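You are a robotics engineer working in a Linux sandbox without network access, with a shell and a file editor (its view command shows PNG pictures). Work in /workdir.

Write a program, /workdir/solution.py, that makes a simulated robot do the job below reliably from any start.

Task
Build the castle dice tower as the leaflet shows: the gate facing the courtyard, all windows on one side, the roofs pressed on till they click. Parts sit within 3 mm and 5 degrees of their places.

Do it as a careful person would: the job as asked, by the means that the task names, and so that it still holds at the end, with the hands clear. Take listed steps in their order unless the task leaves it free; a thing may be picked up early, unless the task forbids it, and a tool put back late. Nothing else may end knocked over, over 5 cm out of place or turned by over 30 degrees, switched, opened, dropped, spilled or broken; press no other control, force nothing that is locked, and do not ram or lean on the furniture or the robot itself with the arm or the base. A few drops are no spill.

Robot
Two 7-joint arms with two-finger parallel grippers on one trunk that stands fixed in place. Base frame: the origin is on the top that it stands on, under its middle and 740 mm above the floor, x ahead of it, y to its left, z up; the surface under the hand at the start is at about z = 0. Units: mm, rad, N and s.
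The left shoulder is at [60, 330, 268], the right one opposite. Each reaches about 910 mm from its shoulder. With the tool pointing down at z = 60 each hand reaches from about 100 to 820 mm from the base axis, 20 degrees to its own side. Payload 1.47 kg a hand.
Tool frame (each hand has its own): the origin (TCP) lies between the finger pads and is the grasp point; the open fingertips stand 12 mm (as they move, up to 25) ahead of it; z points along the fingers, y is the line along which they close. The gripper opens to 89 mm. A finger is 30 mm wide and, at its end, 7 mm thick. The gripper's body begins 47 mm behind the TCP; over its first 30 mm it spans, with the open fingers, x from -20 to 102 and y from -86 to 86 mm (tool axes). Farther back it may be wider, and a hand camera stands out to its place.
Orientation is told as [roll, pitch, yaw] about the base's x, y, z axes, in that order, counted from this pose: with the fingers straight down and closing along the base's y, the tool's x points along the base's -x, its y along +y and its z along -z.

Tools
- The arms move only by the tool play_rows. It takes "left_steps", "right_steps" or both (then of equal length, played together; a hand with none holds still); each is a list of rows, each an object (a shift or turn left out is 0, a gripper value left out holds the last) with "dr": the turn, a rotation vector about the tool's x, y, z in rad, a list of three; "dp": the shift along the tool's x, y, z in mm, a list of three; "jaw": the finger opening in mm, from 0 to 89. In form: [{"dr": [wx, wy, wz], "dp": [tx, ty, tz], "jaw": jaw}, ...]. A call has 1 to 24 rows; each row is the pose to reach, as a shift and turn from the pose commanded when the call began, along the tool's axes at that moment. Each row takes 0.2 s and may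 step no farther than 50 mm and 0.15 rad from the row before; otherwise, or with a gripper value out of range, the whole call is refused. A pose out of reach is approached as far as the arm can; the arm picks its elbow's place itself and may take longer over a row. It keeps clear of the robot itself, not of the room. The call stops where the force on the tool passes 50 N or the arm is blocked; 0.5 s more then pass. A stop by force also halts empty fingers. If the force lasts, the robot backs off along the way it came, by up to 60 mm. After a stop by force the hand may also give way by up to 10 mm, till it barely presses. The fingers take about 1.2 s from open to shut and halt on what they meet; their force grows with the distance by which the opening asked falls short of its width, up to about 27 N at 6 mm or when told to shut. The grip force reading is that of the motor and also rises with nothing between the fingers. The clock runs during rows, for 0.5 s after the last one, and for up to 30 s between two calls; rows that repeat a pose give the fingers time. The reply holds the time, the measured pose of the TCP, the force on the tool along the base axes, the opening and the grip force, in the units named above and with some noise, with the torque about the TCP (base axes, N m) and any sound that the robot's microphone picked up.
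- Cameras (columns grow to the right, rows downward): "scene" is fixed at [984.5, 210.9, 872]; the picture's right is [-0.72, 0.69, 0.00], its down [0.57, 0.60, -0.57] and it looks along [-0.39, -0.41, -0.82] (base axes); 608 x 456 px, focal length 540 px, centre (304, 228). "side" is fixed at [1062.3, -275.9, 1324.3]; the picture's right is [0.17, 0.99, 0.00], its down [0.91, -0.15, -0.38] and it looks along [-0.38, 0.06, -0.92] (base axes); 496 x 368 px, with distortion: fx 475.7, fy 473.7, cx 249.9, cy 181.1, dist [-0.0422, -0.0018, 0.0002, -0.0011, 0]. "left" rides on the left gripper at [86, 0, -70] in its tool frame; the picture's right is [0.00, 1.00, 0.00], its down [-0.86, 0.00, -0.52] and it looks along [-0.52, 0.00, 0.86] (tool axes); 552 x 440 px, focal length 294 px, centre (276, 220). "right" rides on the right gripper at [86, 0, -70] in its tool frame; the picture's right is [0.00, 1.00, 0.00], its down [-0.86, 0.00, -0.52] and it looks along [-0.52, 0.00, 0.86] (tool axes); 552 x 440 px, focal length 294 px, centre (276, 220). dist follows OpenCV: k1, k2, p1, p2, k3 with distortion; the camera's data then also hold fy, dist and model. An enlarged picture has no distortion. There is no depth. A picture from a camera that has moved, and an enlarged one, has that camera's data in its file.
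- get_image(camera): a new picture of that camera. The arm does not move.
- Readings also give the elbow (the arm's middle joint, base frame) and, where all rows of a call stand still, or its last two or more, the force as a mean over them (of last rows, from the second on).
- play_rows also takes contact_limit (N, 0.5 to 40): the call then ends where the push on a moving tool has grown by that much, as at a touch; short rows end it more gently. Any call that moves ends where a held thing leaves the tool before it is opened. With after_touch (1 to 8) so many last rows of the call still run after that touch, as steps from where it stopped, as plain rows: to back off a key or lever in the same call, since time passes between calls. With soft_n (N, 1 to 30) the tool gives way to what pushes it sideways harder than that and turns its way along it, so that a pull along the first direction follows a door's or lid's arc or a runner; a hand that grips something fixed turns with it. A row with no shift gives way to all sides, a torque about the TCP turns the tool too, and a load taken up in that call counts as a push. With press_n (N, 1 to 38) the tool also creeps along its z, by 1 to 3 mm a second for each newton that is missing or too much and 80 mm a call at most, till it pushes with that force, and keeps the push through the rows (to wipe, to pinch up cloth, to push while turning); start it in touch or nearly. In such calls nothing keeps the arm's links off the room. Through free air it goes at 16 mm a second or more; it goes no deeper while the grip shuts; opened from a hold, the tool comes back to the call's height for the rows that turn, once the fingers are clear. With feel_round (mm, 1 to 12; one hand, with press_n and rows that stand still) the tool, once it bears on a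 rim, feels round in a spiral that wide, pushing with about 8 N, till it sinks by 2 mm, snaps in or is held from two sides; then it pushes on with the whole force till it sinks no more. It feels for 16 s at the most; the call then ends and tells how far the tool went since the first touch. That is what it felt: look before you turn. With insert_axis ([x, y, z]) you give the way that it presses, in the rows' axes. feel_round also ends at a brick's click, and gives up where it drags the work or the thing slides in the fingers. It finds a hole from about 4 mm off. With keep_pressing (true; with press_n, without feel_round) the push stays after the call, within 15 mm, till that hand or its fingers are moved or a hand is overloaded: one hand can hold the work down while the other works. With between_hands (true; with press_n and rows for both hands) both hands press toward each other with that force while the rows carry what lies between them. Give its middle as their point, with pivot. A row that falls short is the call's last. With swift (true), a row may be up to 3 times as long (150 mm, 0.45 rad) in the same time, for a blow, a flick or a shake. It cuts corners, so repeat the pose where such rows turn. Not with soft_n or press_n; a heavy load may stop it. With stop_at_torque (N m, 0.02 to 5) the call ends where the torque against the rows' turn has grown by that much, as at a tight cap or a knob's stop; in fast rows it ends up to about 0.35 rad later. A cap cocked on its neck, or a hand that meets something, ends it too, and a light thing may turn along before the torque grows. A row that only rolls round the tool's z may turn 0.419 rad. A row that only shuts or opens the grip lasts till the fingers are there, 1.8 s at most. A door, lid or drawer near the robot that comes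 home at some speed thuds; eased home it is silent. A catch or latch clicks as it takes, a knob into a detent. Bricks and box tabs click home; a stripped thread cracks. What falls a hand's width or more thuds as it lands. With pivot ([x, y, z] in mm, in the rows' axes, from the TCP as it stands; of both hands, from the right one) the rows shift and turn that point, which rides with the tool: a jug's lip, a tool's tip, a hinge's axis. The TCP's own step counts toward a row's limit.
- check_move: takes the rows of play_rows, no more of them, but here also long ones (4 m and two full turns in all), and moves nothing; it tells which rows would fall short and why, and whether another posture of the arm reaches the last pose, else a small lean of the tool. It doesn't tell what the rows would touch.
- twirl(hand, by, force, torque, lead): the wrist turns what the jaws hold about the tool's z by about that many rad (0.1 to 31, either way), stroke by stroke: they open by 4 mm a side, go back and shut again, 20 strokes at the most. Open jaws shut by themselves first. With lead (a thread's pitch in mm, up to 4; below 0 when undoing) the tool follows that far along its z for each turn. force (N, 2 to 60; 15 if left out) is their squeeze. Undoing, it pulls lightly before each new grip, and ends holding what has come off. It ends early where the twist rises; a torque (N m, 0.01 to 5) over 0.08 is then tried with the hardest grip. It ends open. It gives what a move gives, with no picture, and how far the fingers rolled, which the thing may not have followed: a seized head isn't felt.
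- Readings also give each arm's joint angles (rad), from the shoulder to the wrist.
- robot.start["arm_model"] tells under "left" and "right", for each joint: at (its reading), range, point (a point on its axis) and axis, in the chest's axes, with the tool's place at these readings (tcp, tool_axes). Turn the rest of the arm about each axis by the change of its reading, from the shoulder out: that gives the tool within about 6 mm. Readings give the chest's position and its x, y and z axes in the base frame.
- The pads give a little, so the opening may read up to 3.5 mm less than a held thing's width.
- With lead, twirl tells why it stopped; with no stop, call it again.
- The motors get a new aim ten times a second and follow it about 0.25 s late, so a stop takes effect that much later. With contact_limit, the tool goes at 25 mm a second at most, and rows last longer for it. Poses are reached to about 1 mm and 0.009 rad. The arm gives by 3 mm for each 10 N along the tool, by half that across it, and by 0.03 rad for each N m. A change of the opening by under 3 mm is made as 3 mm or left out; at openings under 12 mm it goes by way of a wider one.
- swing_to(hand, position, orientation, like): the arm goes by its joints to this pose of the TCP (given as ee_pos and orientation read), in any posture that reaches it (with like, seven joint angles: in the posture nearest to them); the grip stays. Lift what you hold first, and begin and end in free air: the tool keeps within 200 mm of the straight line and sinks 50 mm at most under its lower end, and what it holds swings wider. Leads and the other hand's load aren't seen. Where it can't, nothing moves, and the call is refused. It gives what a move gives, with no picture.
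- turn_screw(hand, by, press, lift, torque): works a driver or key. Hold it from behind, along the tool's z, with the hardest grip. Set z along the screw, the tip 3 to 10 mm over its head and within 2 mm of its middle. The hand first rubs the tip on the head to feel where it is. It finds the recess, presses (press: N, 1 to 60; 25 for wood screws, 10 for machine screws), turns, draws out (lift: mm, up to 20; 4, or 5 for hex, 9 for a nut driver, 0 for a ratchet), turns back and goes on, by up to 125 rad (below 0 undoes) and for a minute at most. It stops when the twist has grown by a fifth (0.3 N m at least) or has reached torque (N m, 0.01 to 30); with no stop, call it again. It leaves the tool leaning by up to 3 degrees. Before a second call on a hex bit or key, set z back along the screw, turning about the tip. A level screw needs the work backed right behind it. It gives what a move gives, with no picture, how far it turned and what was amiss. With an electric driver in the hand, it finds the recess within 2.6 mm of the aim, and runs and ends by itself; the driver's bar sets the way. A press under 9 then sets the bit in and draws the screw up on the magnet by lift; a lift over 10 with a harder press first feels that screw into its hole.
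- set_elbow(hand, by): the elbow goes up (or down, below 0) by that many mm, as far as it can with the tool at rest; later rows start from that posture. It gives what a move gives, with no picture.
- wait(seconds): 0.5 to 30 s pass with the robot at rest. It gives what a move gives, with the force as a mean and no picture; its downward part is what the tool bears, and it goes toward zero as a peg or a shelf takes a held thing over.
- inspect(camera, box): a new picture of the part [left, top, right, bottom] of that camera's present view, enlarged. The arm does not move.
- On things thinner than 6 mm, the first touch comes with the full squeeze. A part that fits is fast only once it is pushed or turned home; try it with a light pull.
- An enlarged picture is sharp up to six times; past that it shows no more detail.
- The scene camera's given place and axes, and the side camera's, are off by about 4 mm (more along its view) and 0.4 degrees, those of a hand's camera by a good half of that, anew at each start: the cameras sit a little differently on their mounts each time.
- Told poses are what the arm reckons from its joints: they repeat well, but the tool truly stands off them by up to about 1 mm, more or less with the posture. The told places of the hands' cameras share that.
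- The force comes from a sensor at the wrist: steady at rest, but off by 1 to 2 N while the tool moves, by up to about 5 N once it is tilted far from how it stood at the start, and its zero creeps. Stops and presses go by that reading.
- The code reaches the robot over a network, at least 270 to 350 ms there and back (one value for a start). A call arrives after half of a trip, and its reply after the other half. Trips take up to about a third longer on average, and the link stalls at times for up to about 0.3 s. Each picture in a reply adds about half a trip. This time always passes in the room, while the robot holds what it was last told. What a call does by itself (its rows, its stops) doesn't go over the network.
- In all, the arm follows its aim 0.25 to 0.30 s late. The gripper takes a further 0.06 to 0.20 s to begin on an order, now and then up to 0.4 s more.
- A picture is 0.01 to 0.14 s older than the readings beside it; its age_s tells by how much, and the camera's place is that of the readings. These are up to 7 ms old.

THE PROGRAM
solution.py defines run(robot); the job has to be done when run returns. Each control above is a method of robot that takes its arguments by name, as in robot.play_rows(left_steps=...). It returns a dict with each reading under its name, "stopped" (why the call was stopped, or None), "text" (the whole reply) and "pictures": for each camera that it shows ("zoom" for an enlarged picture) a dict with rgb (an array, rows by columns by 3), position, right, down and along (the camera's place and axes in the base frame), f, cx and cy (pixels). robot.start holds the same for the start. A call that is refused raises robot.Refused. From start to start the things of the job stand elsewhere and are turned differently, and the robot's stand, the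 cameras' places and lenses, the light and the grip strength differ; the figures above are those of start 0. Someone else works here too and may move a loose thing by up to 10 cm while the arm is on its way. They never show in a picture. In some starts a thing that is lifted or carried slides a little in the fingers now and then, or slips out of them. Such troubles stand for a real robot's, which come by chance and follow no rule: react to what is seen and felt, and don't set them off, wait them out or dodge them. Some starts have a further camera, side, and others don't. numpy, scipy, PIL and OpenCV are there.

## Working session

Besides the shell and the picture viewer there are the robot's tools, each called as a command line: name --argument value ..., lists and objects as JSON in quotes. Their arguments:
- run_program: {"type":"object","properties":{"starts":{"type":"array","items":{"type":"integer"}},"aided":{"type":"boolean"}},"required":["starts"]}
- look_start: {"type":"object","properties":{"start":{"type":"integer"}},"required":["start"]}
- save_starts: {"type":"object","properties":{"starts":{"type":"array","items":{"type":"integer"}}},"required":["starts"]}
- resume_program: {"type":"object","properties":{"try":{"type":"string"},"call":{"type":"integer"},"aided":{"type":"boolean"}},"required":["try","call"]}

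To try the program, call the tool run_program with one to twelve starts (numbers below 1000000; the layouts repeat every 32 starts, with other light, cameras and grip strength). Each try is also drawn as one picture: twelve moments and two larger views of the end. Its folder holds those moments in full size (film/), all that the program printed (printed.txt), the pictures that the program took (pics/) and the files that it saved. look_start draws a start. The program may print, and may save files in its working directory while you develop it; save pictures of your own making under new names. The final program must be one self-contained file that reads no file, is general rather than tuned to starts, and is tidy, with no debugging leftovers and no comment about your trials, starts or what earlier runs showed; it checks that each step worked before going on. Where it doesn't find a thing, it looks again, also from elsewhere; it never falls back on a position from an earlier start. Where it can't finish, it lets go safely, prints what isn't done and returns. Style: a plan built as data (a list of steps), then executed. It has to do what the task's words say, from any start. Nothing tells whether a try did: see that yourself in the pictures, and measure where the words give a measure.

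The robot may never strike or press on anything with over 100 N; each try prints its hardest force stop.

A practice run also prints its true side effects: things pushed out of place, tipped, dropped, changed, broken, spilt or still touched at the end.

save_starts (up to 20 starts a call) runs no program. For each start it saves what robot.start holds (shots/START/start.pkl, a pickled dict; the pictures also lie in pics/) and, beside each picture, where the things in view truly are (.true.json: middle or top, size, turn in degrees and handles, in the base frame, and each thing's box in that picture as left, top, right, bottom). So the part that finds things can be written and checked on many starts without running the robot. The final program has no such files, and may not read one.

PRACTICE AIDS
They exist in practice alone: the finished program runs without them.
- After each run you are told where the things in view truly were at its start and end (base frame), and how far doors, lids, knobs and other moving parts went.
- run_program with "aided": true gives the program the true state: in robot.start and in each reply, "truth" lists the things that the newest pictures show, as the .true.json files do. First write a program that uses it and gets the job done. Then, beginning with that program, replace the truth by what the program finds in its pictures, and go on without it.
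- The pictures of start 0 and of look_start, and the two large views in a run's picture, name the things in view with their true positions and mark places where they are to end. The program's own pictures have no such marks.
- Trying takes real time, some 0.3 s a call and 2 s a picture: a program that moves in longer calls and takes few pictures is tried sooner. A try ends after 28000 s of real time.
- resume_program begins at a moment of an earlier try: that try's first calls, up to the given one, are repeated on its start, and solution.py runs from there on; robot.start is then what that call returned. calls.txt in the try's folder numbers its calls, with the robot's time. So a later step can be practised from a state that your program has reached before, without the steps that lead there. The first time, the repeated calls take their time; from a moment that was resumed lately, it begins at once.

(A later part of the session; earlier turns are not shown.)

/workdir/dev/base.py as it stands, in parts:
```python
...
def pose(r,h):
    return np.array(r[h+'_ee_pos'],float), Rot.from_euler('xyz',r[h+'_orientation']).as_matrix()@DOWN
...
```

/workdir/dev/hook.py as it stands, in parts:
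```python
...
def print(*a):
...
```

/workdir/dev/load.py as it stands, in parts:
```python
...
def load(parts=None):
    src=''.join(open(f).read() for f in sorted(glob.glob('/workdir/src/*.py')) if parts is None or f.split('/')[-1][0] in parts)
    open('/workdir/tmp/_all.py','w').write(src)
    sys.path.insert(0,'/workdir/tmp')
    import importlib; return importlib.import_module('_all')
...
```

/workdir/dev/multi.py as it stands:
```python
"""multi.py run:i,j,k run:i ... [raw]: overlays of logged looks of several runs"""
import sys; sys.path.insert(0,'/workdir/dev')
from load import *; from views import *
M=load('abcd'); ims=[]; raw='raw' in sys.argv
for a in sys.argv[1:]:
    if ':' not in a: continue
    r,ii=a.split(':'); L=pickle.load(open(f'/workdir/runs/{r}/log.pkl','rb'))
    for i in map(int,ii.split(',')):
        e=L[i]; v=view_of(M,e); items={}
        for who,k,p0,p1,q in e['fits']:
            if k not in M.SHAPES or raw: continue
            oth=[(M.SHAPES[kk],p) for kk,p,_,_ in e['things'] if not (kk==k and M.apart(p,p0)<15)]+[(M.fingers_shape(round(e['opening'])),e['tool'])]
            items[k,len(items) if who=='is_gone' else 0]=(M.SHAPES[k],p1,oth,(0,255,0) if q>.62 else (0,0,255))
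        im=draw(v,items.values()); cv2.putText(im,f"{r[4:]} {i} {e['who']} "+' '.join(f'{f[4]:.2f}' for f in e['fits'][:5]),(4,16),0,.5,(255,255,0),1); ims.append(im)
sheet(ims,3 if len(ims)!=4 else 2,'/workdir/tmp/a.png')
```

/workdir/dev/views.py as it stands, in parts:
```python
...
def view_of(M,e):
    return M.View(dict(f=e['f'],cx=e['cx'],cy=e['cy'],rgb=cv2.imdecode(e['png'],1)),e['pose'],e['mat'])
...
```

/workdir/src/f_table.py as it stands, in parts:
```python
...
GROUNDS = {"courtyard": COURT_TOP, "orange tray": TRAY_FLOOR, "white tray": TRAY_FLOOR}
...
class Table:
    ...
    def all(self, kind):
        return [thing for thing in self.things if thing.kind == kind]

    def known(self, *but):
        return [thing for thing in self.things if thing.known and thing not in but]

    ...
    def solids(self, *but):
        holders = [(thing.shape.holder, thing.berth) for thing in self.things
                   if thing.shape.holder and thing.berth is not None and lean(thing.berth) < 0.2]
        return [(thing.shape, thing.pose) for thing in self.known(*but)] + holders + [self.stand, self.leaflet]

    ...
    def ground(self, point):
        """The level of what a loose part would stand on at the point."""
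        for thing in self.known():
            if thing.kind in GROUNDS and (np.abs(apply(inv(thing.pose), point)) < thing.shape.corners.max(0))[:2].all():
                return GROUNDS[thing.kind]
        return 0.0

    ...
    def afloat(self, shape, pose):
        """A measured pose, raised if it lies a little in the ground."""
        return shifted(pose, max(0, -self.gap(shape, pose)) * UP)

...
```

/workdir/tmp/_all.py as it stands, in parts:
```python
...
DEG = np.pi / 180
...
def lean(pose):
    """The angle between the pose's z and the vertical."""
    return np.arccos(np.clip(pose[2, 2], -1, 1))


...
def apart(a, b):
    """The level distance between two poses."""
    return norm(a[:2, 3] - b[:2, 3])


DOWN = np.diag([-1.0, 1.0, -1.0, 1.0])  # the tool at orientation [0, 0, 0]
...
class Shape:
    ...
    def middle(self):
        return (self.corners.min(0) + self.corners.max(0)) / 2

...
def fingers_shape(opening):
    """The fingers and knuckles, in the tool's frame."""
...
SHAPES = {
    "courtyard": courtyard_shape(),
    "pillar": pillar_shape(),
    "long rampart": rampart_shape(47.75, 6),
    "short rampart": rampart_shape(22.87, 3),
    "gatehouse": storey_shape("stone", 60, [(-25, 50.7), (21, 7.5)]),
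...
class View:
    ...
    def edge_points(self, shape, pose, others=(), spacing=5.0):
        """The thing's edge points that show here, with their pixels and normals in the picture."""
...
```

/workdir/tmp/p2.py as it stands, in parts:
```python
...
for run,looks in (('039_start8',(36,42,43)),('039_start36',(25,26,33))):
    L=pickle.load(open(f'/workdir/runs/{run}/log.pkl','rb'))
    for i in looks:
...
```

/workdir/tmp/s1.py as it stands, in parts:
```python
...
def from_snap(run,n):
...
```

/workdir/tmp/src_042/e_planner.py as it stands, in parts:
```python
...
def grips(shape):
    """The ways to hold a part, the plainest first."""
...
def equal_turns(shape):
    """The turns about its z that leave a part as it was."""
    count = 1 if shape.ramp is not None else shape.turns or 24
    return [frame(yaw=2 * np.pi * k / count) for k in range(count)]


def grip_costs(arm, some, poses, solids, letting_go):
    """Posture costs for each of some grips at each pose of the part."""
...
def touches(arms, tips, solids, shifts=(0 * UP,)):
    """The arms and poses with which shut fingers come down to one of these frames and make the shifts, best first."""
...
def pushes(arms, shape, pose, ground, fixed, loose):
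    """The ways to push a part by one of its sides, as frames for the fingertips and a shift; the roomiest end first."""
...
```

```bash
cd /workdir && python dev/multi.py 043_start0:23,24 && sed -n 160,184p runs/043_start0/dev.txt | cut -c1-200; cat dev/offline.py | head -60
```

```text
      candidates pillar q0.00 d[-0.86 -0.89 -0.  ] r[ 0.   -0.   -0.01]
      search pillar 8s 0.81@560,-53L 0.65@544,-53 0.60@550,-53 0.60@536,-116 0.64@516,-56L 0.68@550,-57L
    #58 look 19 take_stock
      take_stock pillar q0.89 d[-1.54  0.31 -0.35] r[-0.1   0.02  0.38]
      seen pillar [560.12 -53.22  10.15] h-167.9 l87.8
   snapshot 58
== pillar NO WAY w0 from [560.12 -53.22  10.15] h-167.9 l87.8 (66s)
fetch: no grip suited the pillar where it lay
    #59 look 20 overview
      is_gone courtyard q0.97 d[ 0.19 -0.78  0.1 ] r[-0.04  0.06  0.01]
      is_gone long rampart q0.92 d[-0.27  0.73  0.14] r[ 0.   -0.01 -0.39]
      is_gone long rampart q0.87 d[-0.7   0.65 -0.02] r[-0.01 -0.02 -0.08]
      is_gone roof q0.84 d[-0.84 -0.55 -0.18] r[ 0.01 -0.   -0.  ]
      is_gone roof q0.93 d[-0.54 -0.4  -0.16] r[0.02 0.   0.  ]
      is_gone roof q0.83 d[ 0.39 -0.39 -0.23] r[ 0.08 -0.01  0.04]
      is_gone roof q0.88 d[ 0.31 -0.42 -0.2 ] r[ 0.95 -0.08  0.48]
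      is_gone pillar q0.87 d[-0.34  0.87 -0.24] r[ 0.04 -0.03 -0.79]
      candidates pillar q0.00 d[-0.57 -0.62 -0.  ] r[ 0.   -0.   -0.01]
      search pillar 11s 0.81@560,-53L 0.67@544,-54 0.70@550,-56L 0.60@536,-116 0.65@516,-56L 0.59@550,-53
    #60 look 21 take_stock
      take_stock pillar q0.89 d[-1.55  0.33 -0.34] r[-0.11  0.01  0.39]
      seen pillar [560.11 -53.24  10.16] h-167.8 l87.8
   snapshot 60
== pillar NO WAY w0 from [560.11 -53.24  10.16] h-167.8 l87.8 (89s)
fetch: no grip suited the pillar where it lay
"""a Builder set up from the truth of a saved start, with a purely kinematic robot"""
import sys; sys.path.insert(0,'/workdir/dev')
from load import *; from views import *
M=load(); globals().update({k:v for k,v in vars(M).items() if not k.startswith('__')})
np.set_printoptions(precision=2,suppress=True,linewidth=200)
LEAF=pickle.load(open('/workdir/tmp/leaf.pkl','rb'))
_rng=np.random.default_rng()
class R:
    class Refused(Exception): pass
def put(arm,joints=None,tool=None):
    if joints is None:
        joints,lee=arm.chain.solve(tool[None],arm.joints); joints=joints[0]
        if lee[0]<0: arm.readings.setdefault('warn',[]).append('unreach')
    tool=arm.chain.tools(joints)[0]
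    arm.readings.update({arm.side+'_joint angles':joints,arm.side+'_ee_pos':tool[:3,3],arm.side+'_orientation':Rotation.from_matrix((tool@DOWN)[:3,:3]).as_euler('xyz')})
    if arm.load: arm.load.pose=arm.tool@inv(arm.grip.hold)
Arm.swing=lambda a,j:put(a,j)
Arm.glide=lambda a,g,*x,**k:put(a,tool=g)
Arm.jaw=lambda a,o:a.readings.update({a.side+'_opening':o})
def builder(s):
    r=R(); r.start=start(s)
    b=Builder(r,[Thing(kind,home) for home,kinds in KIT.items() for kind in kinds])
    b.park()
    for t in truth(s):
        k=kind_of(t); p=true_pose(M,t)
        if t['tilt']>20: p=SHAPES[k].stood(p,4)
        th=[x for x in b.all(k) if not x.known]
        if th: b.relocate(th[0],p)
    def mean(*kinds): return np.mean([t.pose[:3,3] for t in b.known() if t.kind in kinds],0)
    lr=b.all('long rampart')[0].pose; h=heading(lr)
    sr=b.all('short rampart')[0].pose[:3,3]; d=(sr-mean('long rampart'))[:2]; 
    if d@[np.cos(h),np.sin(h)]<0: h+=np.pi
    b.relocate(b.all('white tray')[0],frame(sr*(1,1,0),h)@frame((-75,95,0),np.pi/2))
    b.relocate(b.all('orange tray')[0],frame(mean('gatehouse','crown','beige storey','purple storey')*(1,1,0),h+np.pi/2))
    b.leaflet=(LEAFLETS[0],LEAF[s][0]) if s!=25 else (LEAFLETS[1],frame((334,-117,0),44*DEG))
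    return b
def desc(ways,final):
    if not ways: return 'NONE'
    return ('' if final else 'RELAY ')+'+'.join(f"{w.arm.side[0]} c{w.cost:.1f} t{lean(w.source@w.grip.hold@DOWN)/DEG:.0f}>{lean(w.end@w.grip.hold@DOWN)/DEG:.0f}" for w in ways)
def play(b,t,ways,spot=False):
    w=ways[0]; a=w.arm
    try:
        if a.opening>w.grip.opening+3: a.jaw(w.grip.opening)
        b.travel(a,shifted(w.source@w.grip.hold,HOVER*UP)); w.source=shifted(w.source,np.r_[_rng.uniform(-3,3,2),0]); a.glide(w.source@w.grip.hold); a.jaw(w.grip.width); a.load,a.grip=t,w.grip
        if spot:
            for k in range(1,11): a.glide(w.source@frame(yaw=k/10*heading(inv(w.source)@w.end))@w.grip.hold)
        else:
            a.glide(shifted(a.tool,HOVER*UP))
            if len(ways)>1:
                b.travel(a,w.end@w.grip.hold); g=a; w=ways[1]; a=w.arm; a.jaw(w.grip.opening)
                b.move(a,shifted(w.source@w.grip.hold,HOVER*UP)) or a.readings.setdefault("warn",[]).append("NOTAKE"); a.glide(w.source@w.grip.hold); a.jaw(w.grip.width); a.load,a.grip=t,w.grip
                g.load=None; g.glide(g.tool@frame((0,0,-80)))
            b.travel(a,shifted(w.end@w.grip.hold,HOVER*UP)); a.glide(w.end@w.grip.hold)
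        t.pose=w.end; b.release(a)
        return ' '.join(a.readings.pop('warn',[]))
    except Trouble as e:
        for a in b.arms: a.load=None; put(a,a.chain.solve(a.rest[None])[0][0])
        t.pose=ways[-1].end
        return f' !!{e}'
def simulate(b,mess=None,quiet=True):
```

```bash
cd /workdir && cat > tmp/q1.py <<'E'
import sys; sys.path.insert(0,'/workdir/tmp')
from s1 import *
import time
b,log=from_snap('043_start0',58)
t=[x for x in b.all('pillar') if x.seat is None and x.known and lean(x.pose)>1][0]
print([(x.kind,x.middle.round()) for x in b.known()], b.leaflet[1][:3,3])
sh=t.shape; pose=b.afloat(sh,t.pose); solids=b.solids(t)
src=pose@np.array(equal_turns(sh))
G=grips(sh); print(len(G))
t0=time.time()
for arm in b.arms:
    c=grip_costs(arm,G,src,solids,False)
    ok=np.flatnonzero(np.isfinite(c.min(1)))
    print(arm.side,len(ok),sorted({round(lean(G[k].hold@DOWN)/DEG) for k in ok}),time.time()-t0)
    c=grip_costs(arm,G,src,[],False)
    ok=np.flatnonzero(np.isfinite(c.min(1)))
    print(arm.side,'free',len(ok),sorted({round(lean(G[k].hold@DOWN)/DEG) for k in ok}),time.time()-t0)
loose = [part for part in b.known(t) if part.seat is None and part.kind not in GROUNDS]
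P=pushes(b.arms, sh, t.pose, b.ground(t.middle), b.solids(*loose),[(p.shape, p.pose) for p in loose])
print(len(P),time.time()-t0)
for tips,shift in P[:10]: print(shift,len(touches(b.arms, tips, b.solids(), np.linspace(0, shift, 5))))
E
OMP_NUM_THREADS=1 python tmp/q1.py
```

```text
[('courtyard', array([ 555., -204.,    7.])), ('orange tray', array([ 550., -487.,    5.])), ('purple storey', array([ 610., -426.,   28.])), ('beige storey', array([ 613., -546.,   28.])), ('gatehouse', array([ 490., -430.,   34.])), ('crown', array([ 493., -549.,   23.])), ('white tray', array([554.,  95.,   5.])), ('long rampart', array([595.,  49.,  21.])), ('long rampart', array([650.,  49.,  22.])), ('short rampart', array([650., 169.,  21.])), ('roof', array([534.,   5.,  18.])), ('roof', array([534., 169.,  17.])), ('roof', array([543.,  94.,  11.])), ('roof', array([511.,  48.,  11.])), ('pillar', array([538., -54.,  11.])), ('pillar', array([466.,  54.,  27.])), ('red pennant', array([466., 125.,  30.])), ('yellow pennant', array([465., 190.,  30.]))] [ 360.37 -223.3     0.  ]
1320
left 0 [] 0.2583456039428711
left free 512 [23, 30, 38, 45, 52, 60, 68, 75, 82, 90, 98, 105, 112] 0.41622018814086914
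right 0 [] 0.6518681049346924
right free 488 [30, 38, 45, 52, 68, 75, 82, 90, 98, 105, 112, 120] 0.8014922142028809
24 1.0263047218322754
[  1.7  -29.95   0.  ] 0
[ -0.39 -30.     0.  ] 0
[-29.95  -1.7    0.  ] 0
[  1.7  -29.95   0.  ] 0
[ -0.39 -30.     0.  ] 0
[-29.95  -1.7    0.  ] 0
[  1.89 -14.88   0.  ] 0
[  0.85 -14.98   0.  ] 0
[ -0.19 -15.     0.  ] 0
[  1.89 -14.88   0.  ] 0
```

View /workdir/tmp/a.png

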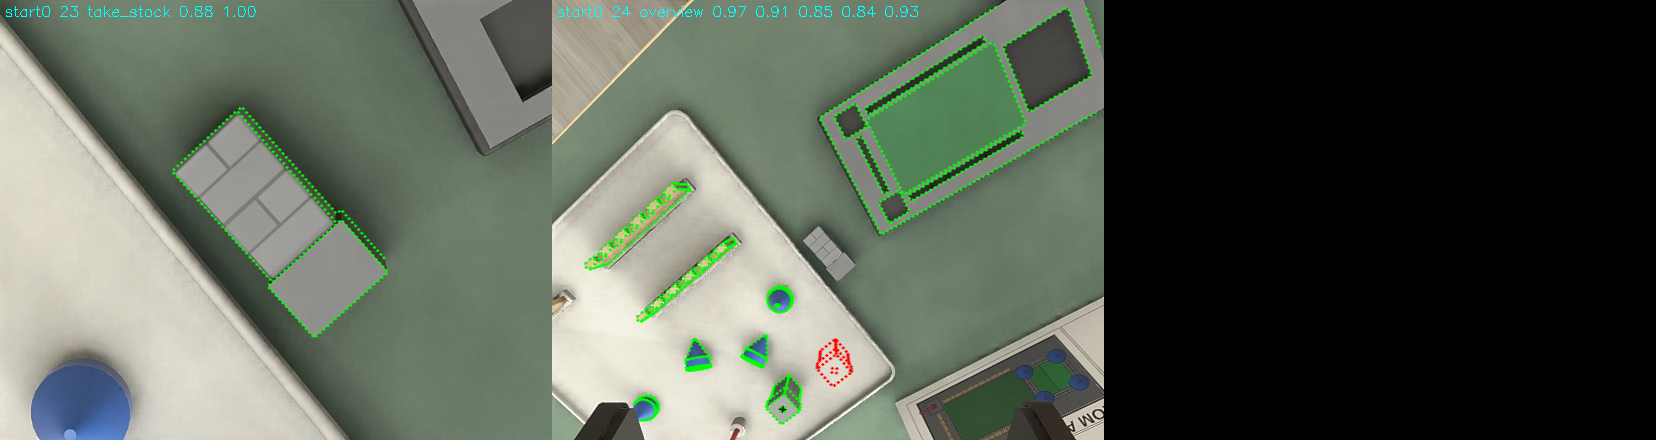

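```bash
cd /workdir && cat >> tmp/q1.py <<'E'
t.known=False
print('---',t.pushed)
for tips,shift in P: print(shift,len(touches(b.arms, tips, b.solids(), np.linspace(0, shift, 5))))
E
OMP_NUM_THREADS=1 python tmp/q1.py | sed -n '/---/,$p'; grep -n "PUSH" runs/043_start0/dev.txt; grep -n "def hand_balls" -A32 src/*.py | cut -d- -f3- ; grep -n "def fingertip" -A5 src/*.py
```

```text
--- (array([-0.99, -0.12,  0.  ]), array([ 0.99, -0.15,  0.  ]))
[  1.7  -29.95   0.  ] 0
[ -0.39 -30.     0.  ] 0
[-29.95  -1.7    0.  ] 8
[  1.7  -29.95   0.  ] 0
[ -0.39 -30.     0.  ] 0
[-29.95  -1.7    0.  ] 8
[  1.89 -14.88   0.  ] 0
[  0.85 -14.98   0.  ] 0
[ -0.19 -15.     0.  ] 0
[  1.89 -14.88   0.  ] 0
[  0.85 -14.98   0.  ] 0
[-14.88  -1.89   0.  ] 8
[ -0.19 -15.     0.  ] 0
[-14.98  -0.85   0.  ] 8
[  1.7  -29.95   0.  ] 0
[ -0.39 -30.     0.  ] 0
[-29.95  -1.7    0.  ] 6
[-14.88  -1.89   0.  ] 8
[-14.98  -0.85   0.  ] 8
[  1.89 -14.88   0.  ] 0
[  0.85 -14.98   0.  ] 0
[ -0.19 -15.     0.  ] 0
[-14.88  -1.89   0.  ] 8
[-14.98  -0.85   0.  ] 8
100:== PUSH [-74.43  -9.24   0.  ] from [568.38 -55.7   32.22] tilt 0
125:== PUSH [ 74.1  -11.58   0.  ] from [504.64 -55.48  32.22] tilt 0
src/d_arm.py:22:def hand_balls(opening):
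    """Balls in the tool's frame that fill the gripper and its camera."""
    y, tip = opening / 2, fingertip(opening)
    half = [(x, y + 3.5, tip - back, 3.5) for x in np.linspace(-12.5, 12.5, 6) for back in np.arange(3.5, 40, 5)]
    half += [(x, y + out, tip, 0) for x in (-16, 16) for out in (0, 7)]
    half += [(x, y + 8.5, tip - back, 5.5) for x in (-5, 5) for back in (17.5, 25, 33, 41)]
    half += [(x, y + out, tip - back, 13) for x in (-6, 6) for out, back in ((13, 50), (28, 60))]
    half += [(0, y / 2 + 32, -64, 19), (0, 24, -72, 27), (0, 14, -102, 40)]
    body = [(0, 0, -72, 27), (0, 0, -140, 42), (-45, 0, -100, 23), (93, 0, -81, 25), (65, 0, -112, 20)]
    return np.r_[half, np.array(half) * (1, -1, 1, 1), body]


class Balls:
    """Stands in for a shape where only clearances count."""

    def __init__(self, balls):
        self.centres, self.radii = balls[:, :3], balls[:, 3]
        self.corners = np.r_[self.centres - self.radii[:, None], self.centres + self.radii[:, None]]

    def distance(self, points):
        return (cdist(points, self.centres) - self.radii).min(1)


class Chain:
    """The joints of one arm; works on many postures at once."""

    def __init__(self, model, chest):
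        self.limits = np.array(model["range"], float)
        undo, points, axes = chest, [], []
        for point, axis, reading in zip(model["point"], model["axis"], model["at"]):
            axis = np.array(axis) / norm(axis)
            points.append(apply(undo, point))
            axes.append(undo[:3, :3] @ axis)
src/b_shapes.py:336:def fingertip(opening):
src/b_shapes.py-337-    """How far the fingers reach past the TCP; they swing on links of 55 mm."""
src/b_shapes.py-338-    return np.sqrt(55 ** 2 - (opening / 2 - 9) ** 2) - 30.04
src/b_shapes.py-339-
src/b_shapes.py-340-
src/b_shapes.py-341-@lru_cache(None)
```

```bash
cd /workdir && for s in 14 31; do echo "#### $s"; n=$(grep -n DROP runs/043_start$s/dev.txt | tail -1 | cut -d: -f1); tail -n +$n runs/043_start$s/dev.txt | grep -v -E "is_gone .* q0.[7-9]|swing|play_" | cut -c1-170 | head -60; done
```

```text
#### 14
   DROP at 0.9090553882690355
fetch: the long rampart slipped out of the fingers
    #128 look 31 check
      follow courtyard q0.90 d[-0.16 -0.71  0.02] r[-0.    0.   -0.07]
      is_gone short rampart q0.38 d[-1.13 -2.54  0.19] r[ 0.   -0.02 -0.81]
    #129 look 32 is_gone
      is_gone short rampart q0.27 d[-1.16 -2.45 -0.59] r[ 0.01  0.01 -0.97]
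check: a short rampart has left its seat
    #132 look 33 overview
      search long rampart 2s 0.56@500,-28 0.52@497,-70 0.54@515,-12L 0.52@482,-52L 0.52@494,-70L 0.52@461,-62L
    #133 look 34 take_stock
      take_stock long rampart q0.28 d[-0.41  0.58 -0.77] r[ 0.02 -0.08  0.43]
      search long rampart 2s 0.40@518,-81L 0.37@461,-62L 0.32@491,-61 0.36@482,-52L 0.28@501,-68 0.33@478,-57L
      propped long rampart q0.59 d[ 12.09 -10.76   0.15] r[-0.69  0.1  14.48]
    #134 look 35 take_stock
      take_stock long rampart q0.25 d[-0.83 -0.21 -0.16] r[-0.02  0.6  -0.07]
      search long rampart 2s 0.39@500,-27 0.37@518,-81L 0.36@500,-27L 0.31@491,-59 0.30@491,-69 0.34@500,-27L
      propped long rampart q0.58 d[12.   -9.01  0.13] r[-0.75  0.11 17.16]
    #135 look 36 take_stock
      take_stock long rampart q0.34 d[ 0.66 -0.87 -0.05] r[-0.06  0.66  0.09]
      search long rampart 2s 0.39@500,-27 0.36@500,-27L 0.31@491,-61 0.34@460,-80L 0.34@462,-60L 0.28@491,-69
      propped long rampart q0.64 d[-16.73   8.56  -0.13] r[ -0.87  -0.3  -30.16]
      search short rampart 3s 0.71@498,-86L 0.59@493,-84 0.64@508,-93L 0.64@508,-93L 0.50@507,-46 0.48@498,-85
    #136 look 37 take_stock
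      take_stock short rampart q0.44 d[-0.61 -0.55 -0.19] r[-0.25  0.04 -0.04]
      search short rampart 2s 0.46@498,-87L 0.40@472,-65L 0.35@496,-53L 0.30@480,-41 0.29@491,-86 0.29@501,-65
      propped short rampart q0.60 d[2.29 4.95 1.85] r[-3.04  2.12 -5.66]
    #137 look 38 take_stock
      take_stock short rampart q0.26 d[-2.61  0.85 -0.1 ] r[ 0.02 -0.04  0.43]
      search short rampart 2s 0.46@498,-87L 0.39@472,-65L 0.34@493,-78 0.37@496,-53L 0.31@481,-92 0.35@460,-64L
      propped short rampart q0.48 d[-12.51  21.01  -0.96] r[ -2.53  -0.76 -30.35]
    #138 look 39 take_stock
      take_stock short rampart q0.38 d[35.8  -0.25  0.24] r[-0.3  -0.2   0.01]
      search short rampart 2s 0.40@499,-86L 0.39@473,-64L 0.38@483,-87L 0.35@496,-107L 0.30@496,-75 0.33@464,-53L
      propped short rampart q0.64 d[4.35 2.51 1.07] r[-3.35  2.2  -5.4 ]
    #141 look 40 overview
      is_gone white tray q1.00 d[-0.8  -2.76 -2.55] r[-0.14 -0.13  0.04]
      candidates long rampart q0.00 d[ 0.85 -2.86  0.24] r[0.03 0.01 0.34]
      search long rampart 1s 0.65@315,173 0.29@334,166 0.29@431,265 0.22@406,287 0.21@297,199 0.20@308,190
      candidates short rampart q0.01 d[-3.01 -2.86  0.07] r[ 0.01 -0.    0.39]
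      search short rampart 2s 0.67@320,168 0.46@300,196 0.46@333,167 0.40@290,177 0.39@320,167 0.38@328,169
    #142 look 41 take_stock
      take_stock short rampart q0.29 d[-1.56  2.18 -0.03] r[ 0.06 -0.01 10.12]
      search short rampart 2s 0.54@309,179 0.53@320,167 0.27@307,191 0.23@316,174 0.22@324,170 0.19@351,135
      propped short rampart q0.35 d[-11.06  -7.47   1.81] r[-18.08  10.15 -22.01]
    #143 look 42 take_stock
      take_stock short rampart q0.32 d[1.16 0.47 1.45] r[ 0.12 -3.34 -0.03]
      search short rampart 1s 0.37@474,225L 0.33@442,257L 0.32@474,258L 0.31@451,248L 0.31@465,235L 0.29@451,281L
      propped short rampart q0.35 d[-0.13  0.08 -0.02] r[0.43 0.05 0.28]
    #146 look 43 overview
      is_gone orange tray q1.00 d[-0.34 -0.35 -2.59] r[ 0.05 -0.01  0.02]
      search long rampart 2s 0.63@484,-103L 0.57@462,-44L 0.52@469,-17 0.51@464,-44 0.49@503,-72 0.42@509,-39
    #147 look 44 take_stock
      take_stock long rampart q0.33 d[ 1.14 -0.2   4.31] r[-0.05 -0.26 -0.01]
      search long rampart 1s 0.32@502,-71 0.35@502,-46L 0.31@507,-70L 0.27@499,-89 0.31@481,-73L 0.27@457,-82L
      propped long rampart q0.47 d[ -0.07 -11.3   13.  ] r[-35.88  -0.71  -0.83]
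    #148 look 45 take_stock
      take_stock long rampart q0.28 d[-0.21 -0.24  0.13] r[-0.03  0.   -4.4 ]
      search long rampart 1s 0.32@502,-71 0.32@499,-88 0.27@483,-51 0.30@487,-43L 0.25@483,-52 0.29@491,-1L
      propped long rampart q0.45 d[13.79 16.24  2.94] r[ 18.98 -13.16  18.99]
#### 31
   DROP at 0.595337738288371
fetch: the long rampart slipped out of the fingers
    #122 look 29 check
      follow courtyard q0.96 d[-0.04  1.03 -0.24] r[ 0.   -0.   -0.04]
      is_gone pillar q0.46 d[-0.39 -1.82 -0.01] r[0.02 0.02 2.78]
    #123 look 30 is_gone
      is_gone pillar q0.32 d[-0.25 -1.25  0.32] r[-0.2  -0.04  0.99]
check: a pillar has left its seat
    #126 look 31 overview
      candidates long rampart q0.00 d[-2.51  2.56  0.1 ] r[-0.03 -0.01 -0.03]
      search long rampart 3s 0.88@656,65 0.75@516,-81L 0.66@550,-74L 0.63@549,-67L 0.62@516,-76L 0.54@524,-80
    #127 look 32 take_stock
      take_stock long rampart q0.36 d[-0.64 -0.31  1.15] r[-0.04  2.23 -0.06]
      search long rampart 2s 0.33@524,-80 0.37@549,-71L 0.36@514,-74L 0.30@556,-103L 0.25@541,-76 0.24@550,-118
      propped long rampart q0.83 d[-2.85 -4.22  0.98] r[ 0.05 -0.14 -1.05]
      <genexpr> long rampart q0.74 d[-1.01 -1.57 -0.02] r[-0.25  0.08  0.62]
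      <genexpr> long rampart q0.40 d[ 1.51  0.26 -0.15] r[-0.06 -2.11 -0.02]
      seen long rampart [551.96 -70.23  22.31] h-78.1 l89.7
      candidates pillar q0.00 d[ 0.  0. -0.] r[0. 0. 0.]
      search pillar 11s 0.73@512,-122 0.64@566,-105 0.61@568,-111 0.60@595,-115L 0.59@605,-157L 0.59@603,-144L
    #128 look 33 take_stock
      take_stock pillar q0.55 d[ 0.24  0.35 -0.97] r[ 0.56 -0.16 -0.65]
      search pillar 2s 0.60@564,-101 0.54@512,-122 0.42@539,-116L 0.45@563,-106L 0.45@512,-124L 0.33@523,-114
      propped pillar q0.65 d[-0.18 -4.14  2.23] r[ 1.04 10.29  0.46]
    #129 look 34 take_stock
      take_stock pillar q0.51 d[0.34 0.1  0.04] r[ 0.14 -0.   -3.47]
      search pillar 2s 0.69@596,-123L 0.53@587,-97L 0.47@546,-106L 0.44@586,-98L 0.44@599,-144L 0.34@565,-106
      propped pillar q0.65 d[-0.01  0.01 -0.33] r[ 1.7  -0.01 -0.08]
      seen pillar [ 596.25 -123.48   58.29] h-167.9 l180.0
   snapshot 129
== pillar NO WAY w0 from [ 596.25 -123.48   58.29] h-167.9 l180.0 (32s)
fetch: no grip suited the pillar where it lay
    #133 look 35 check
      follow courtyard q0.91 d[-0.87  0.26  0.16] r[ 0.   -0.   -0.12]
    #136 look 36 overview
      candidates pillar q0.00 d[ 0.  0. -0.] r[0. 0. 0.]
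      search pillar 6s 0.62@516,-123 0.66@559,-107L 0.56@566,-106 0.55@566,-106 0.53@516,-123 0.52@516,-124
    #137 look 37 take_stock
      take_stock pillar q0.41 d[-2.57  0.57 -2.63] r[ 0.35 -0.09  2.7 ]
      search pillar 2s 0.42@514,-123 0.41@514,-123 0.38@475,-125L 0.37@486,-125L 0.40@514,-122L 0.39@515,-123L
      propped pillar q0.91 d[ 3.5   0.35 -2.06] r[-0.2  -8.02 -1.05]
      seen pillar [ 521.11 -122.29   15.14] h11.6 l8.1
   snapshot 137
== pillar  right c0.7 tilt 8>0 w20 from [ 521.11 -122.29   15.14] h-168.4 l8.1 to [ 516.73 -122.17    7.36] h-168.0 l0.0 (0s)
    #141 look 38 sight
      sight pillar q0.87 d[-5.11  0.77 -5.4 ] r[-0.48 -0.12  0.3 ]
      search pillar 1s 0.51@513,-124L 0.40@511,-123 0.36@525,-156L 0.32@523,-147L 0.26@524,-117 0.25@532,-120
      seen pillar [ 516.75 -122.37    9.08] h11.9 l8.3
== pillar  right c0.7 tilt 8>0 w20 from [ 516.75 -122.37   15.15] h-168.1 l8.3 to [ 516.73 -122.17    7.36] h-168.0 l0.0 (0s)
    #144 look 39 sight
      sight pillar q0.91 d[ 0.25 -0.31 -0.3 ] r[-0.18 -0.14  0.18]
      seen pillar [ 517.1  -122.62    8.81] h12.0 l8.4
== pillar  right c0.7 tilt 8>0 w20 from [ 517.1  -122.62   15.2 ] h-168.0 l8.4 to [ 516.73 -122.17    7.36] h-168.0 l0.0 (0s)
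    #145 look 40 sight
      sight pillar q0.91 d[ 0.01 -0.04 -0.05] r[-0.05 -0.06  0.05]
      seen pillar [ 517.13 -122.65    8.77] h12.1 l8.5
== pillar  right c0.7 tilt 8>0 w20 from [ 517.13 -122.65   15.22] h-167.9 l8.5 to [ 516.73 -122.17    7.36] h-168.0 l0.0 (0s)
    #146 look 41 sight
      sight pillar q0.92 d[0.05 0.01 0.03] r[ 0.   -0.03 -0.01]
      seen pillar [ 517.17 -122.63    8.81] h12.1 l8.5
```

```bash
cd /workdir && python dev/multi.py 043_start14:31,32,34,44 043_start31:29,30,32,37,38 && tail -n +200 runs/043_start31/dev.txt | grep -E "^[a-z=]" | cut -c1-150 | head -50
```

```text
== long rampart  left c0.2 tilt 0>0 w4.5 from [602.39  61.74   4.2 ] h93.4 l0.3 to [ 530.64 -181.77    7.46] h102.1 l0.0 (0s)
fetch: the long rampart slipped out of the fingers
check: a pillar has left its seat
== pillar NO WAY w0 from [ 596.25 -123.48   58.29] h-167.9 l180.0 (32s)
fetch: no grip suited the pillar where it lay
== pillar  right c0.7 tilt 8>0 w20 from [ 521.11 -122.29   15.14] h-168.4 l8.1 to [ 516.73 -122.17    7.36] h-168.0 l0.0 (0s)
== pillar  right c0.7 tilt 8>0 w20 from [ 516.75 -122.37   15.15] h-168.1 l8.3 to [ 516.73 -122.17    7.36] h-168.0 l0.0 (0s)
== pillar  right c0.7 tilt 8>0 w20 from [ 517.1  -122.62   15.2 ] h-168.0 l8.4 to [ 516.73 -122.17    7.36] h-168.0 l0.0 (0s)
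== pillar  right c0.7 tilt 8>0 w20 from [ 517.13 -122.65   15.22] h-167.9 l8.5 to [ 516.73 -122.17    7.36] h-168.0 l0.0 (0s)
fetch: the pillar shows differently from each side
== pillar  left c0.8 tilt 8>0 w20 from [ 517.17 -122.63   15.22] h12.1 l8.5 to [ 516.51 -122.01    7.55] h-168.0 l0.0 (0s)
== pillar  left c0.5 tilt 9>0 w20 from [ 517.57 -121.1    15.19] h12.1 l8.7 to [ 516.51 -122.01    7.55] h-168.0 l0.0 (0s)
== pillar  left c0.5 tilt 9>0 w20 from [ 517.77 -120.92   15.25] h12.2 l8.9 to [ 516.51 -122.01    7.55] h-168.0 l0.0 (0s)
== pillar  left c0.5 tilt 9>0 w20 from [ 517.95 -120.81   15.29] h12.2 l9.1 to [ 516.51 -122.01    7.55] h-168.0 l0.0 (0s)
fetch: the pillar shows differently from each side
== pillar  left c0.5 tilt 9>0 w20 from [ 518.04 -120.81   15.31] h-167.8 l9.2 to [ 516.46 -121.13    7.21] h-167.9 l0.0 (0s)
== pillar  left c0.5 tilt 9>0 w20 from [ 517.59 -121.23   15.22] h-168.1 l8.7 to [ 516.46 -121.13    7.21] h-167.9 l0.0 (0s)
== pillar  left c0.5 tilt 8>0 w20 from [ 517.4  -121.25   15.18] h-168.1 l8.5 to [ 516.46 -121.13    7.21] h-167.9 l0.0 (0s)
== pillar  left c0.5 tilt 8>0 w20 from [ 517.28 -121.29   15.15] h-168.0 l8.3 to [ 516.46 -121.13    7.21] h-167.9 l0.0 (0s)
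fetch: the pillar shows differently from each side
== pillar  left c1.6 tilt 8>0 w20 from [ 517.2  -121.34   15.13] h102.0 l8.2 to [ 516.14 -120.92    7.21] h-167.9 l0.0 (1s)
== pillar  left c1.6 tilt 9>0 w20 from [ 517.67 -120.79   15.24] h102.1 l8.6 to [ 516.14 -120.92    7.21] h-167.9 l0.0 (1s)
== pillar  left c1.6 tilt 9>0 w20 from [ 517.92 -120.82   15.31] h101.9 l8.9 to [ 516.14 -120.92    7.21] h-167.9 l0.0 (1s)
== pillar  left c1.6 tilt 9>0 w20 from [ 517.9  -120.73   15.31] h101.9 l8.9 to [ 516.14 -120.92    7.21] h-167.9 l0.0 (1s)
fetch: the pillar shows differently from each side
== pillar  right c1.9 tilt 17>15 w20 from [ 518.25 -121.02   15.35] h101.9 l9.3 to [ 516.46 -121.34    7.14] h-168.0 l0.0 (2s)
== pillar  right c1.6 tilt 17>15 w20 from [ 516.95 -121.36   15.26] h-78.1 l8.9 to [ 516.46 -121.34    7.14] h12.0 l0.0 (1s)
== long rampart RELAY right c2.3 tilt 25>0 w34 from [551.96 -70.23  22.31] h-78.1 l89.7 to [507.73  61.66   6.43] h-120.0 l90.0 (1s)
fetch: the long rampart is not where it was
check: a pillar has left its seat
seek: the pillar cannot be found
== pillar  right c0.3 tilt 11>0 w20 from [ 583.63 -108.15   15.5 ] h-167.8 l10.7 to [ 586.27 -106.72    7.55] h-167.8 l0.0 (0s)
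fetch: the pillar is not where it was
== pillar  left c1.0 tilt 3>7 w20 from [ 583.48 -108.12   15.48] h-167.9 l10.7 to [ 586.21 -106.54    7.7 ] h-167.8 l0.0 (0s)
fetch: the pillar is not where it was
== pillar  left c1.1 tilt 4>15 w20 from [ 583.63 -108.3    15.51] h12.1 l10.7 to [ 585.9  -105.79    7.19] h12.2 l0.0 (0s)
fetch: the pillar is not where it was
== pillar  right c1.4 tilt 11>0 w20 from [ 583.56 -108.02   15.48] h102.0 l10.7 to [ 586.29 -105.87    6.97] h-167.7 l0.0 (1s)
fetch: the pillar is not where it was
peak MB 339 cpu 1001
```

View /workdir/tmp/a.png

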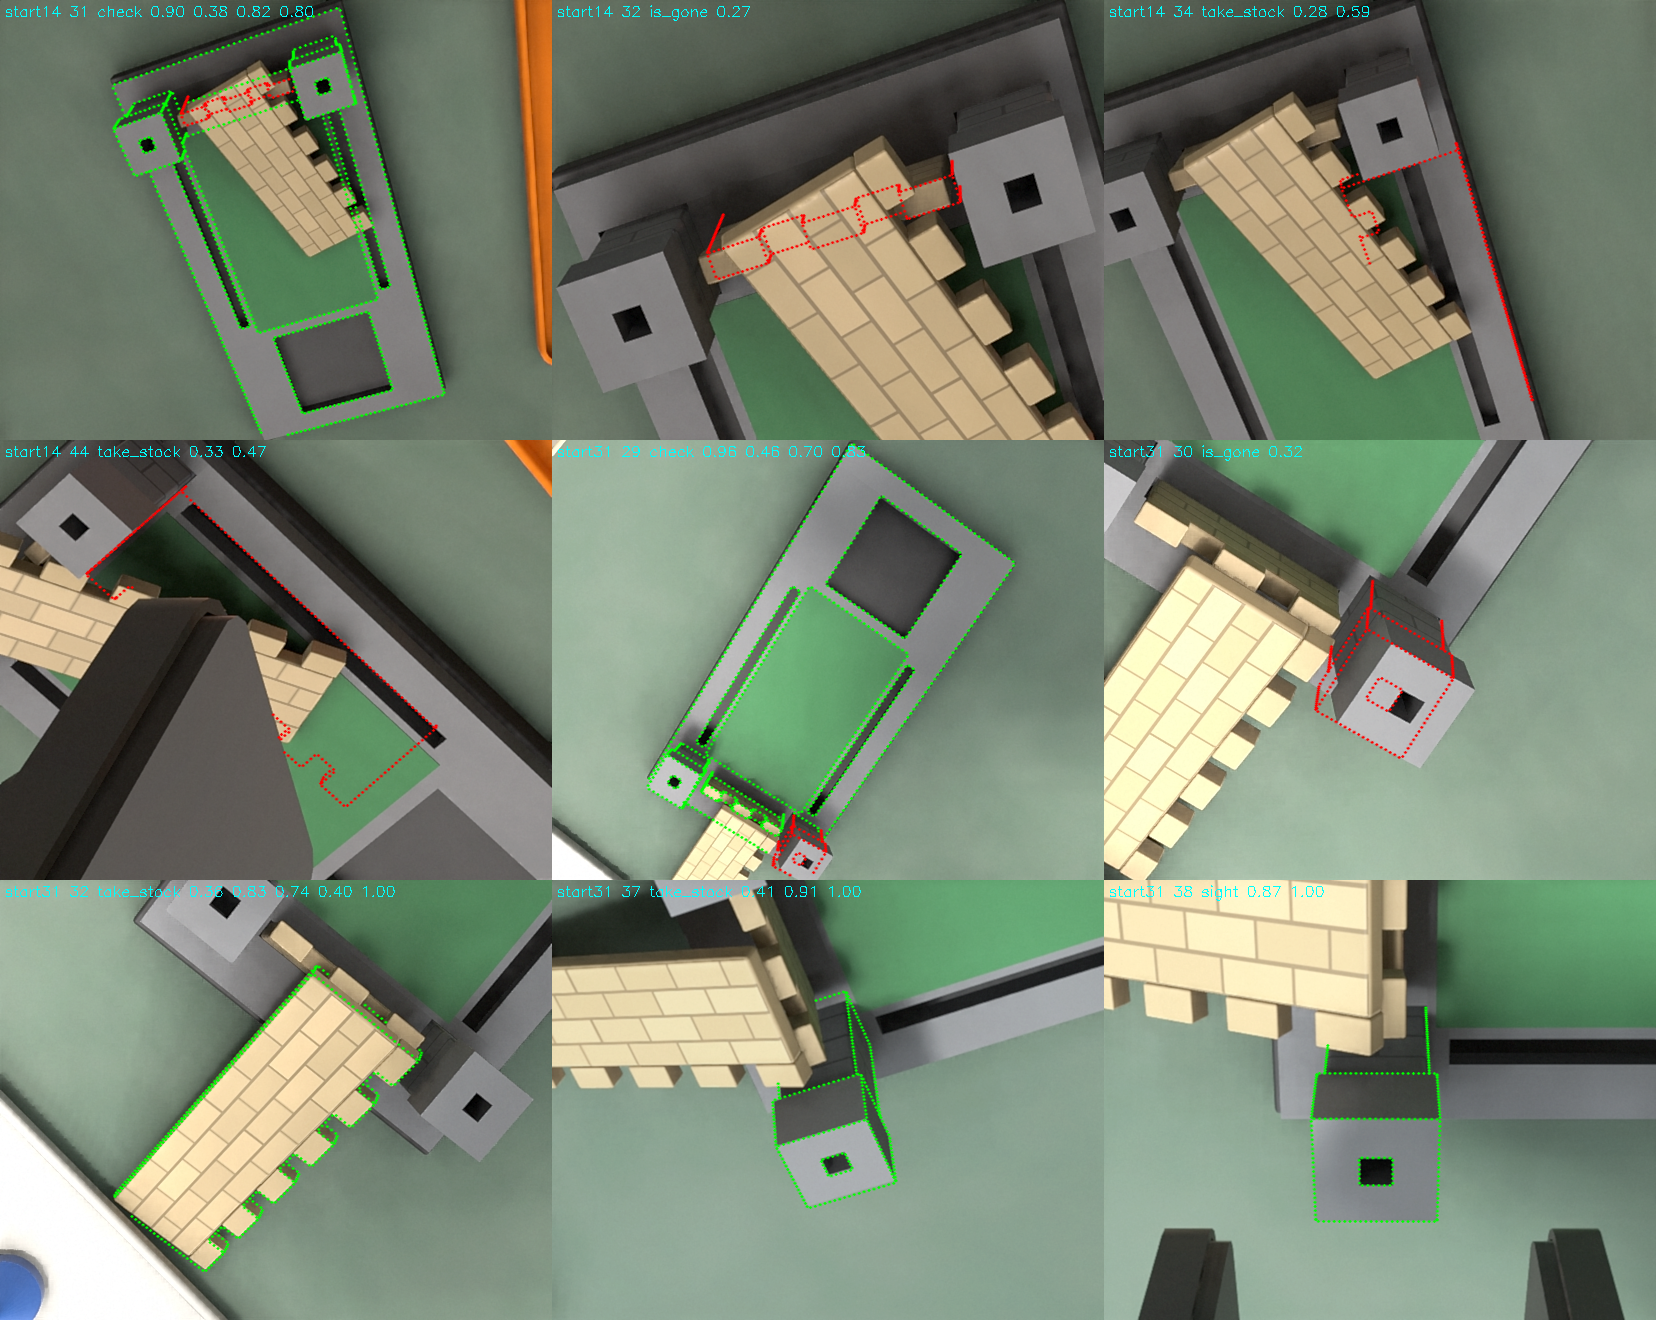

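```bash
cd /workdir && n=$(grep -n "long rampart RELAY right c2.3" runs/043_start31/dev.txt | cut -d: -f1); sed -n "$n,$((n+32))p" runs/043_start31/dev.txt | cut -c1-170; cat dev/views.py | head -40; cat dev/load.py
```

```text
== long rampart RELAY right c2.3 tilt 25>0 w34 from [551.96 -70.23  22.31] h-78.1 l89.7 to [507.73  61.66   6.43] h-120.0 l90.0 (1s)
    #223 t537 r swing move<travel n1  p[533.7 -63.4  99.8] F[-0.5 -0.9  0. ] o27.6  
    #225 look 63 sight
      sight long rampart q0.40 d[-2.45  0.21 -4.08] r[ 2.27  4.96 -0.11]
      search long rampart 3s 0.48@558,-86 0.44@553,-71 0.39@510,-145L 0.39@559,-75L 0.33@526,-71 0.32@552,-62
      propped long rampart q0.65 d[10.7   2.04 -1.79] r[ 7.06 -7.94  0.23]
fetch: the long rampart is not where it was
    #226 t550 r swing move<travel n1  p[ 619.3 -158.9  285.5] F[-0.5 -1.  -0.1] o27.6  
    #227 t552 r play_ jaw<hover_over n1  p[ 618.9 -159.1  284.7] F[-0.5 -0.7  0.2] o88.8  
    #229 look 64 check
      follow courtyard q0.95 d[ 0.73 -0.11  0.18] r[-0.   0.   0.1]
      is_gone pillar q0.74 d[ 0.75 -0.03  0.09] r[ 0.06  0.05 -1.05]
      is_gone pillar q0.39 d[-0.48 -4.11  0.9 ] r[ 0.04  0.15 -1.64]
    #230 look 65 is_gone
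      is_gone pillar q0.32 d[0.48 0.11 0.36] r[-0.11 -0.59 -0.15]
check: a pillar has left its seat
    #231 t556 r swing move<travel n1  p[585.7 -46.1 284.4] F[-0.8 -0.7  0. ] o88.8  
    #233 look 66 overview
      is_gone courtyard q0.80 d[-0.15 -0.18  0.66] r[ 0.03 -0.04 -0.  ]
      is_gone roof q0.72 d[-0.13  2.49  0.45] r[ 6.12 -0.09  3.13]
      is_gone roof q0.78 d[-1.05 -0.95 -0.36] r[-0. -0.  0.]
      candidates long rampart q0.00 d[ 0.49 -3.04  0.08] r[0.05 0.02 0.59]
      search long rampart 4s 0.64@550,-76L 0.58@528,-75 0.51@557,-74 0.50@521,-80L 0.46@551,-119 0.37@538,-68
    #234 look 67 take_stock
      take_stock long rampart q0.49 d[ 0.27 -0.87 -0.27] r[-0.14 -0.75  0.  ]
      search long rampart 3s 0.50@550,-76L 0.40@551,-92L 0.27@529,-92 0.32@514,-80L 0.31@559,-107L 0.25@525,-93
      propped long rampart q0.78 d[-0.15 -6.21  1.98] r[-10.44  -0.22  -0.8 ]
      seen long rampart [556.47 -69.86  22.02] h-72.9 l80.0
      candidates pillar q0.01 d[-2.52  0.    0.06] r[ 0.  -0.   0.1]
      search pillar 8s 0.65@592,-105 0.59@600,-90L 0.49@527,-118 0.53@517,-98L 0.52@361,37L 0.47@524,-141L
    #235 look 68 take_stock
      take_stock pillar q0.43 d[-0.27  0.42  0.54] r[0.19 0.42 0.21]
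      search pillar 3s 0.44@591,-104 0.35@600,-91L 0.34@586,-129L 0.32@600,-126L 0.28@603,-111L 0.25@559,-98L
import pickle,cv2,numpy as np
def view_of(M,e):
    return M.View(dict(f=e['f'],cx=e['cx'],cy=e['cy'],rgb=cv2.imdecode(e['png'],1)),e['pose'],e['mat'])
KIND={'courtyard':'courtyard','gatehouse':'gatehouse','beige':'beige storey','purple':'purple storey','crown':'crown','long':'long rampart','short':'short rampart','pillar':'pillar','red':'red pennant','yellow':'yellow pennant','roof':'roof'}
def kind_of(t): return [v for k,v in KIND.items() if k in t['name'].split()][0]
def true_pose(M,t):
    k=kind_of(t); sh=M.SHAPES[k]; yaw=np.radians(t['yaw'])
    if k=='short rampart': yaw+=np.pi/2
    rot=M.frame(yaw=yaw)
    if t['tilt']>20: rot=M.frame(yaw=yaw)@M.frame(pitch=np.radians(t['tilt']))
    return M.shifted(rot,np.array(t['centre'])-M.apply(rot,sh.middle))
import glob,pickle,json,sys,time
G={}
def load(parts=None):
    src=''.join(open(f).read() for f in sorted(glob.glob('/workdir/src/*.py')) if parts is None or f.split('/')[-1][0] in parts)
    open('/workdir/tmp/_all.py','w').write(src)
    sys.path.insert(0,'/workdir/tmp')
    import importlib; return importlib.import_module('_all')
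def truth(s):
    T=[]
    for f in glob.glob(f'/workdir/shots/{s%32}/pics/*.true.json'):
        for t in json.load(open(f))['things']:
            if not any(u['name']==t['name'] and u['centre']==t['centre'] for u in T): T.append(t)
    return T
def start(s): return pickle.load(open(f'/workdir/shots/{s}/start.pkl','rb'))
def draw(view,items,im=None,gamma=.8):
    import cv2,numpy as np
    if im is None: im=(255*(view.rgb[...,::-1]/255.)**gamma).astype('u1').copy()
    for it in items:
        shape,pose=it[:2]; others=it[2] if len(it)>2 else ()
        _,px,_=view.edge_points(shape,pose,others)
        for u in px: cv2.circle(im,tuple(np.round(u*16).astype(int)),13,(0,255,0) if len(it)<4 else it[3],-1,cv2.LINE_AA,4)
    return im
def sheet(ims,n,out,size=None):
    import cv2,numpy as np
    size=size or ims[0].shape[1::-1]
    ims=[cv2.resize(i,size,interpolation=cv2.INTER_AREA) for i in ims]
    while len(ims)%n: ims.append(ims[0]*0)
    cv2.imwrite(out,np.vstack([np.hstack(ims[i:i+n]) for i in range(0,len(ims),n)]))
```

```bash
cd /workdir && cat > tmp/q2.py <<'E'
import sys,glob,time; sys.path.insert(0,'/workdir/dev')
from load import *; from views import *
M=load('abc'); np.set_printoptions(precision=2,suppress=True,linewidth=200)
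out=[]
for run in sorted(glob.glob('/workdir/runs/04[23]_*')):
    L=pickle.load(open(f'{run}/log.pkl','rb'))
    for i,e in enumerate(L):
        notes=[f for f in e['fits'] if f[0]=='note']
        if not notes: continue
        v=view_of(M,e)
        for _,k,p0,p1,q in notes:
            sh=M.SHAPES[k]
            oth=[(M.SHAPES[kk],p) for kk,p,_,_ in e['things'] if not (kk==k and M.apart(p,p0)<15)]+[(M.fingers_shape(round(e['opening'])),e['tool'])]
            a=len(v.edge_points(sh,p0,oth)[0]); b=len(v.edge_points(sh,p0)[0])
            out.append((round(a/max(b,1),2),run[-12:],i,e['who'],k))
out.sort(); print(len(out))
for o in out[:25]: print(o)
E
OMP_NUM_THREADS=1 python tmp/q2.py
```

```text
747
(0.11, '/043_start14', 119, 'take_stock', 'short rampart')
(0.15, '/043_start14', 91, 'take_stock', 'short rampart')
(0.27, '/043_start14', 95, 'take_stock', 'short rampart')
(0.34, '/043_start14', 115, 'take_stock', 'short rampart')
(0.36, '/043_start14', 98, 'take_stock', 'short rampart')
(0.57, '/043_start17', 58, 'take_stock', 'short rampart')
(0.6, '042_start203', 42, 'sight', 'roof')
(0.64, '/043_start14', 86, 'take_stock', 'short rampart')
(0.69, '/043_start25', 41, 'overview', 'long rampart')
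(0.7, '042_start205', 43, 'sight', 'roof')
(0.71, '/043_start14', 47, 'take_stock', 'short rampart')
(0.74, '/043_start17', 5, 'take_stock', 'long rampart')
(0.75, '042_start207', 14, 'take_stock', 'roof')
(0.75, 's/043_start9', 31, 'overview', 'long rampart')
(0.77, '/043_start14', 9, 'take_stock', 'roof')
(0.77, '042_start200', 8, 'take_stock', 'roof')
(0.77, '042_start210', 11, 'take_stock', 'roof')
(0.78, '/043_start21', 34, 'sight', 'short rampart')
(0.78, 's/043_start3', 34, 'take_stock', 'short rampart')
(0.78, 's/043_start3', 35, 'sight', 'short rampart')
(0.81, '/043_start21', 50, 'sight', 'long rampart')
(0.81, '/043_start26', 26, 'sight', 'long rampart')
(0.81, '042_start208', 9, 'take_stock', 'roof')
(0.82, '/043_start14', 6, 'take_stock', 'long rampart')
(0.82, '/043_start17', 6, 'take_stock', 'long rampart')
```

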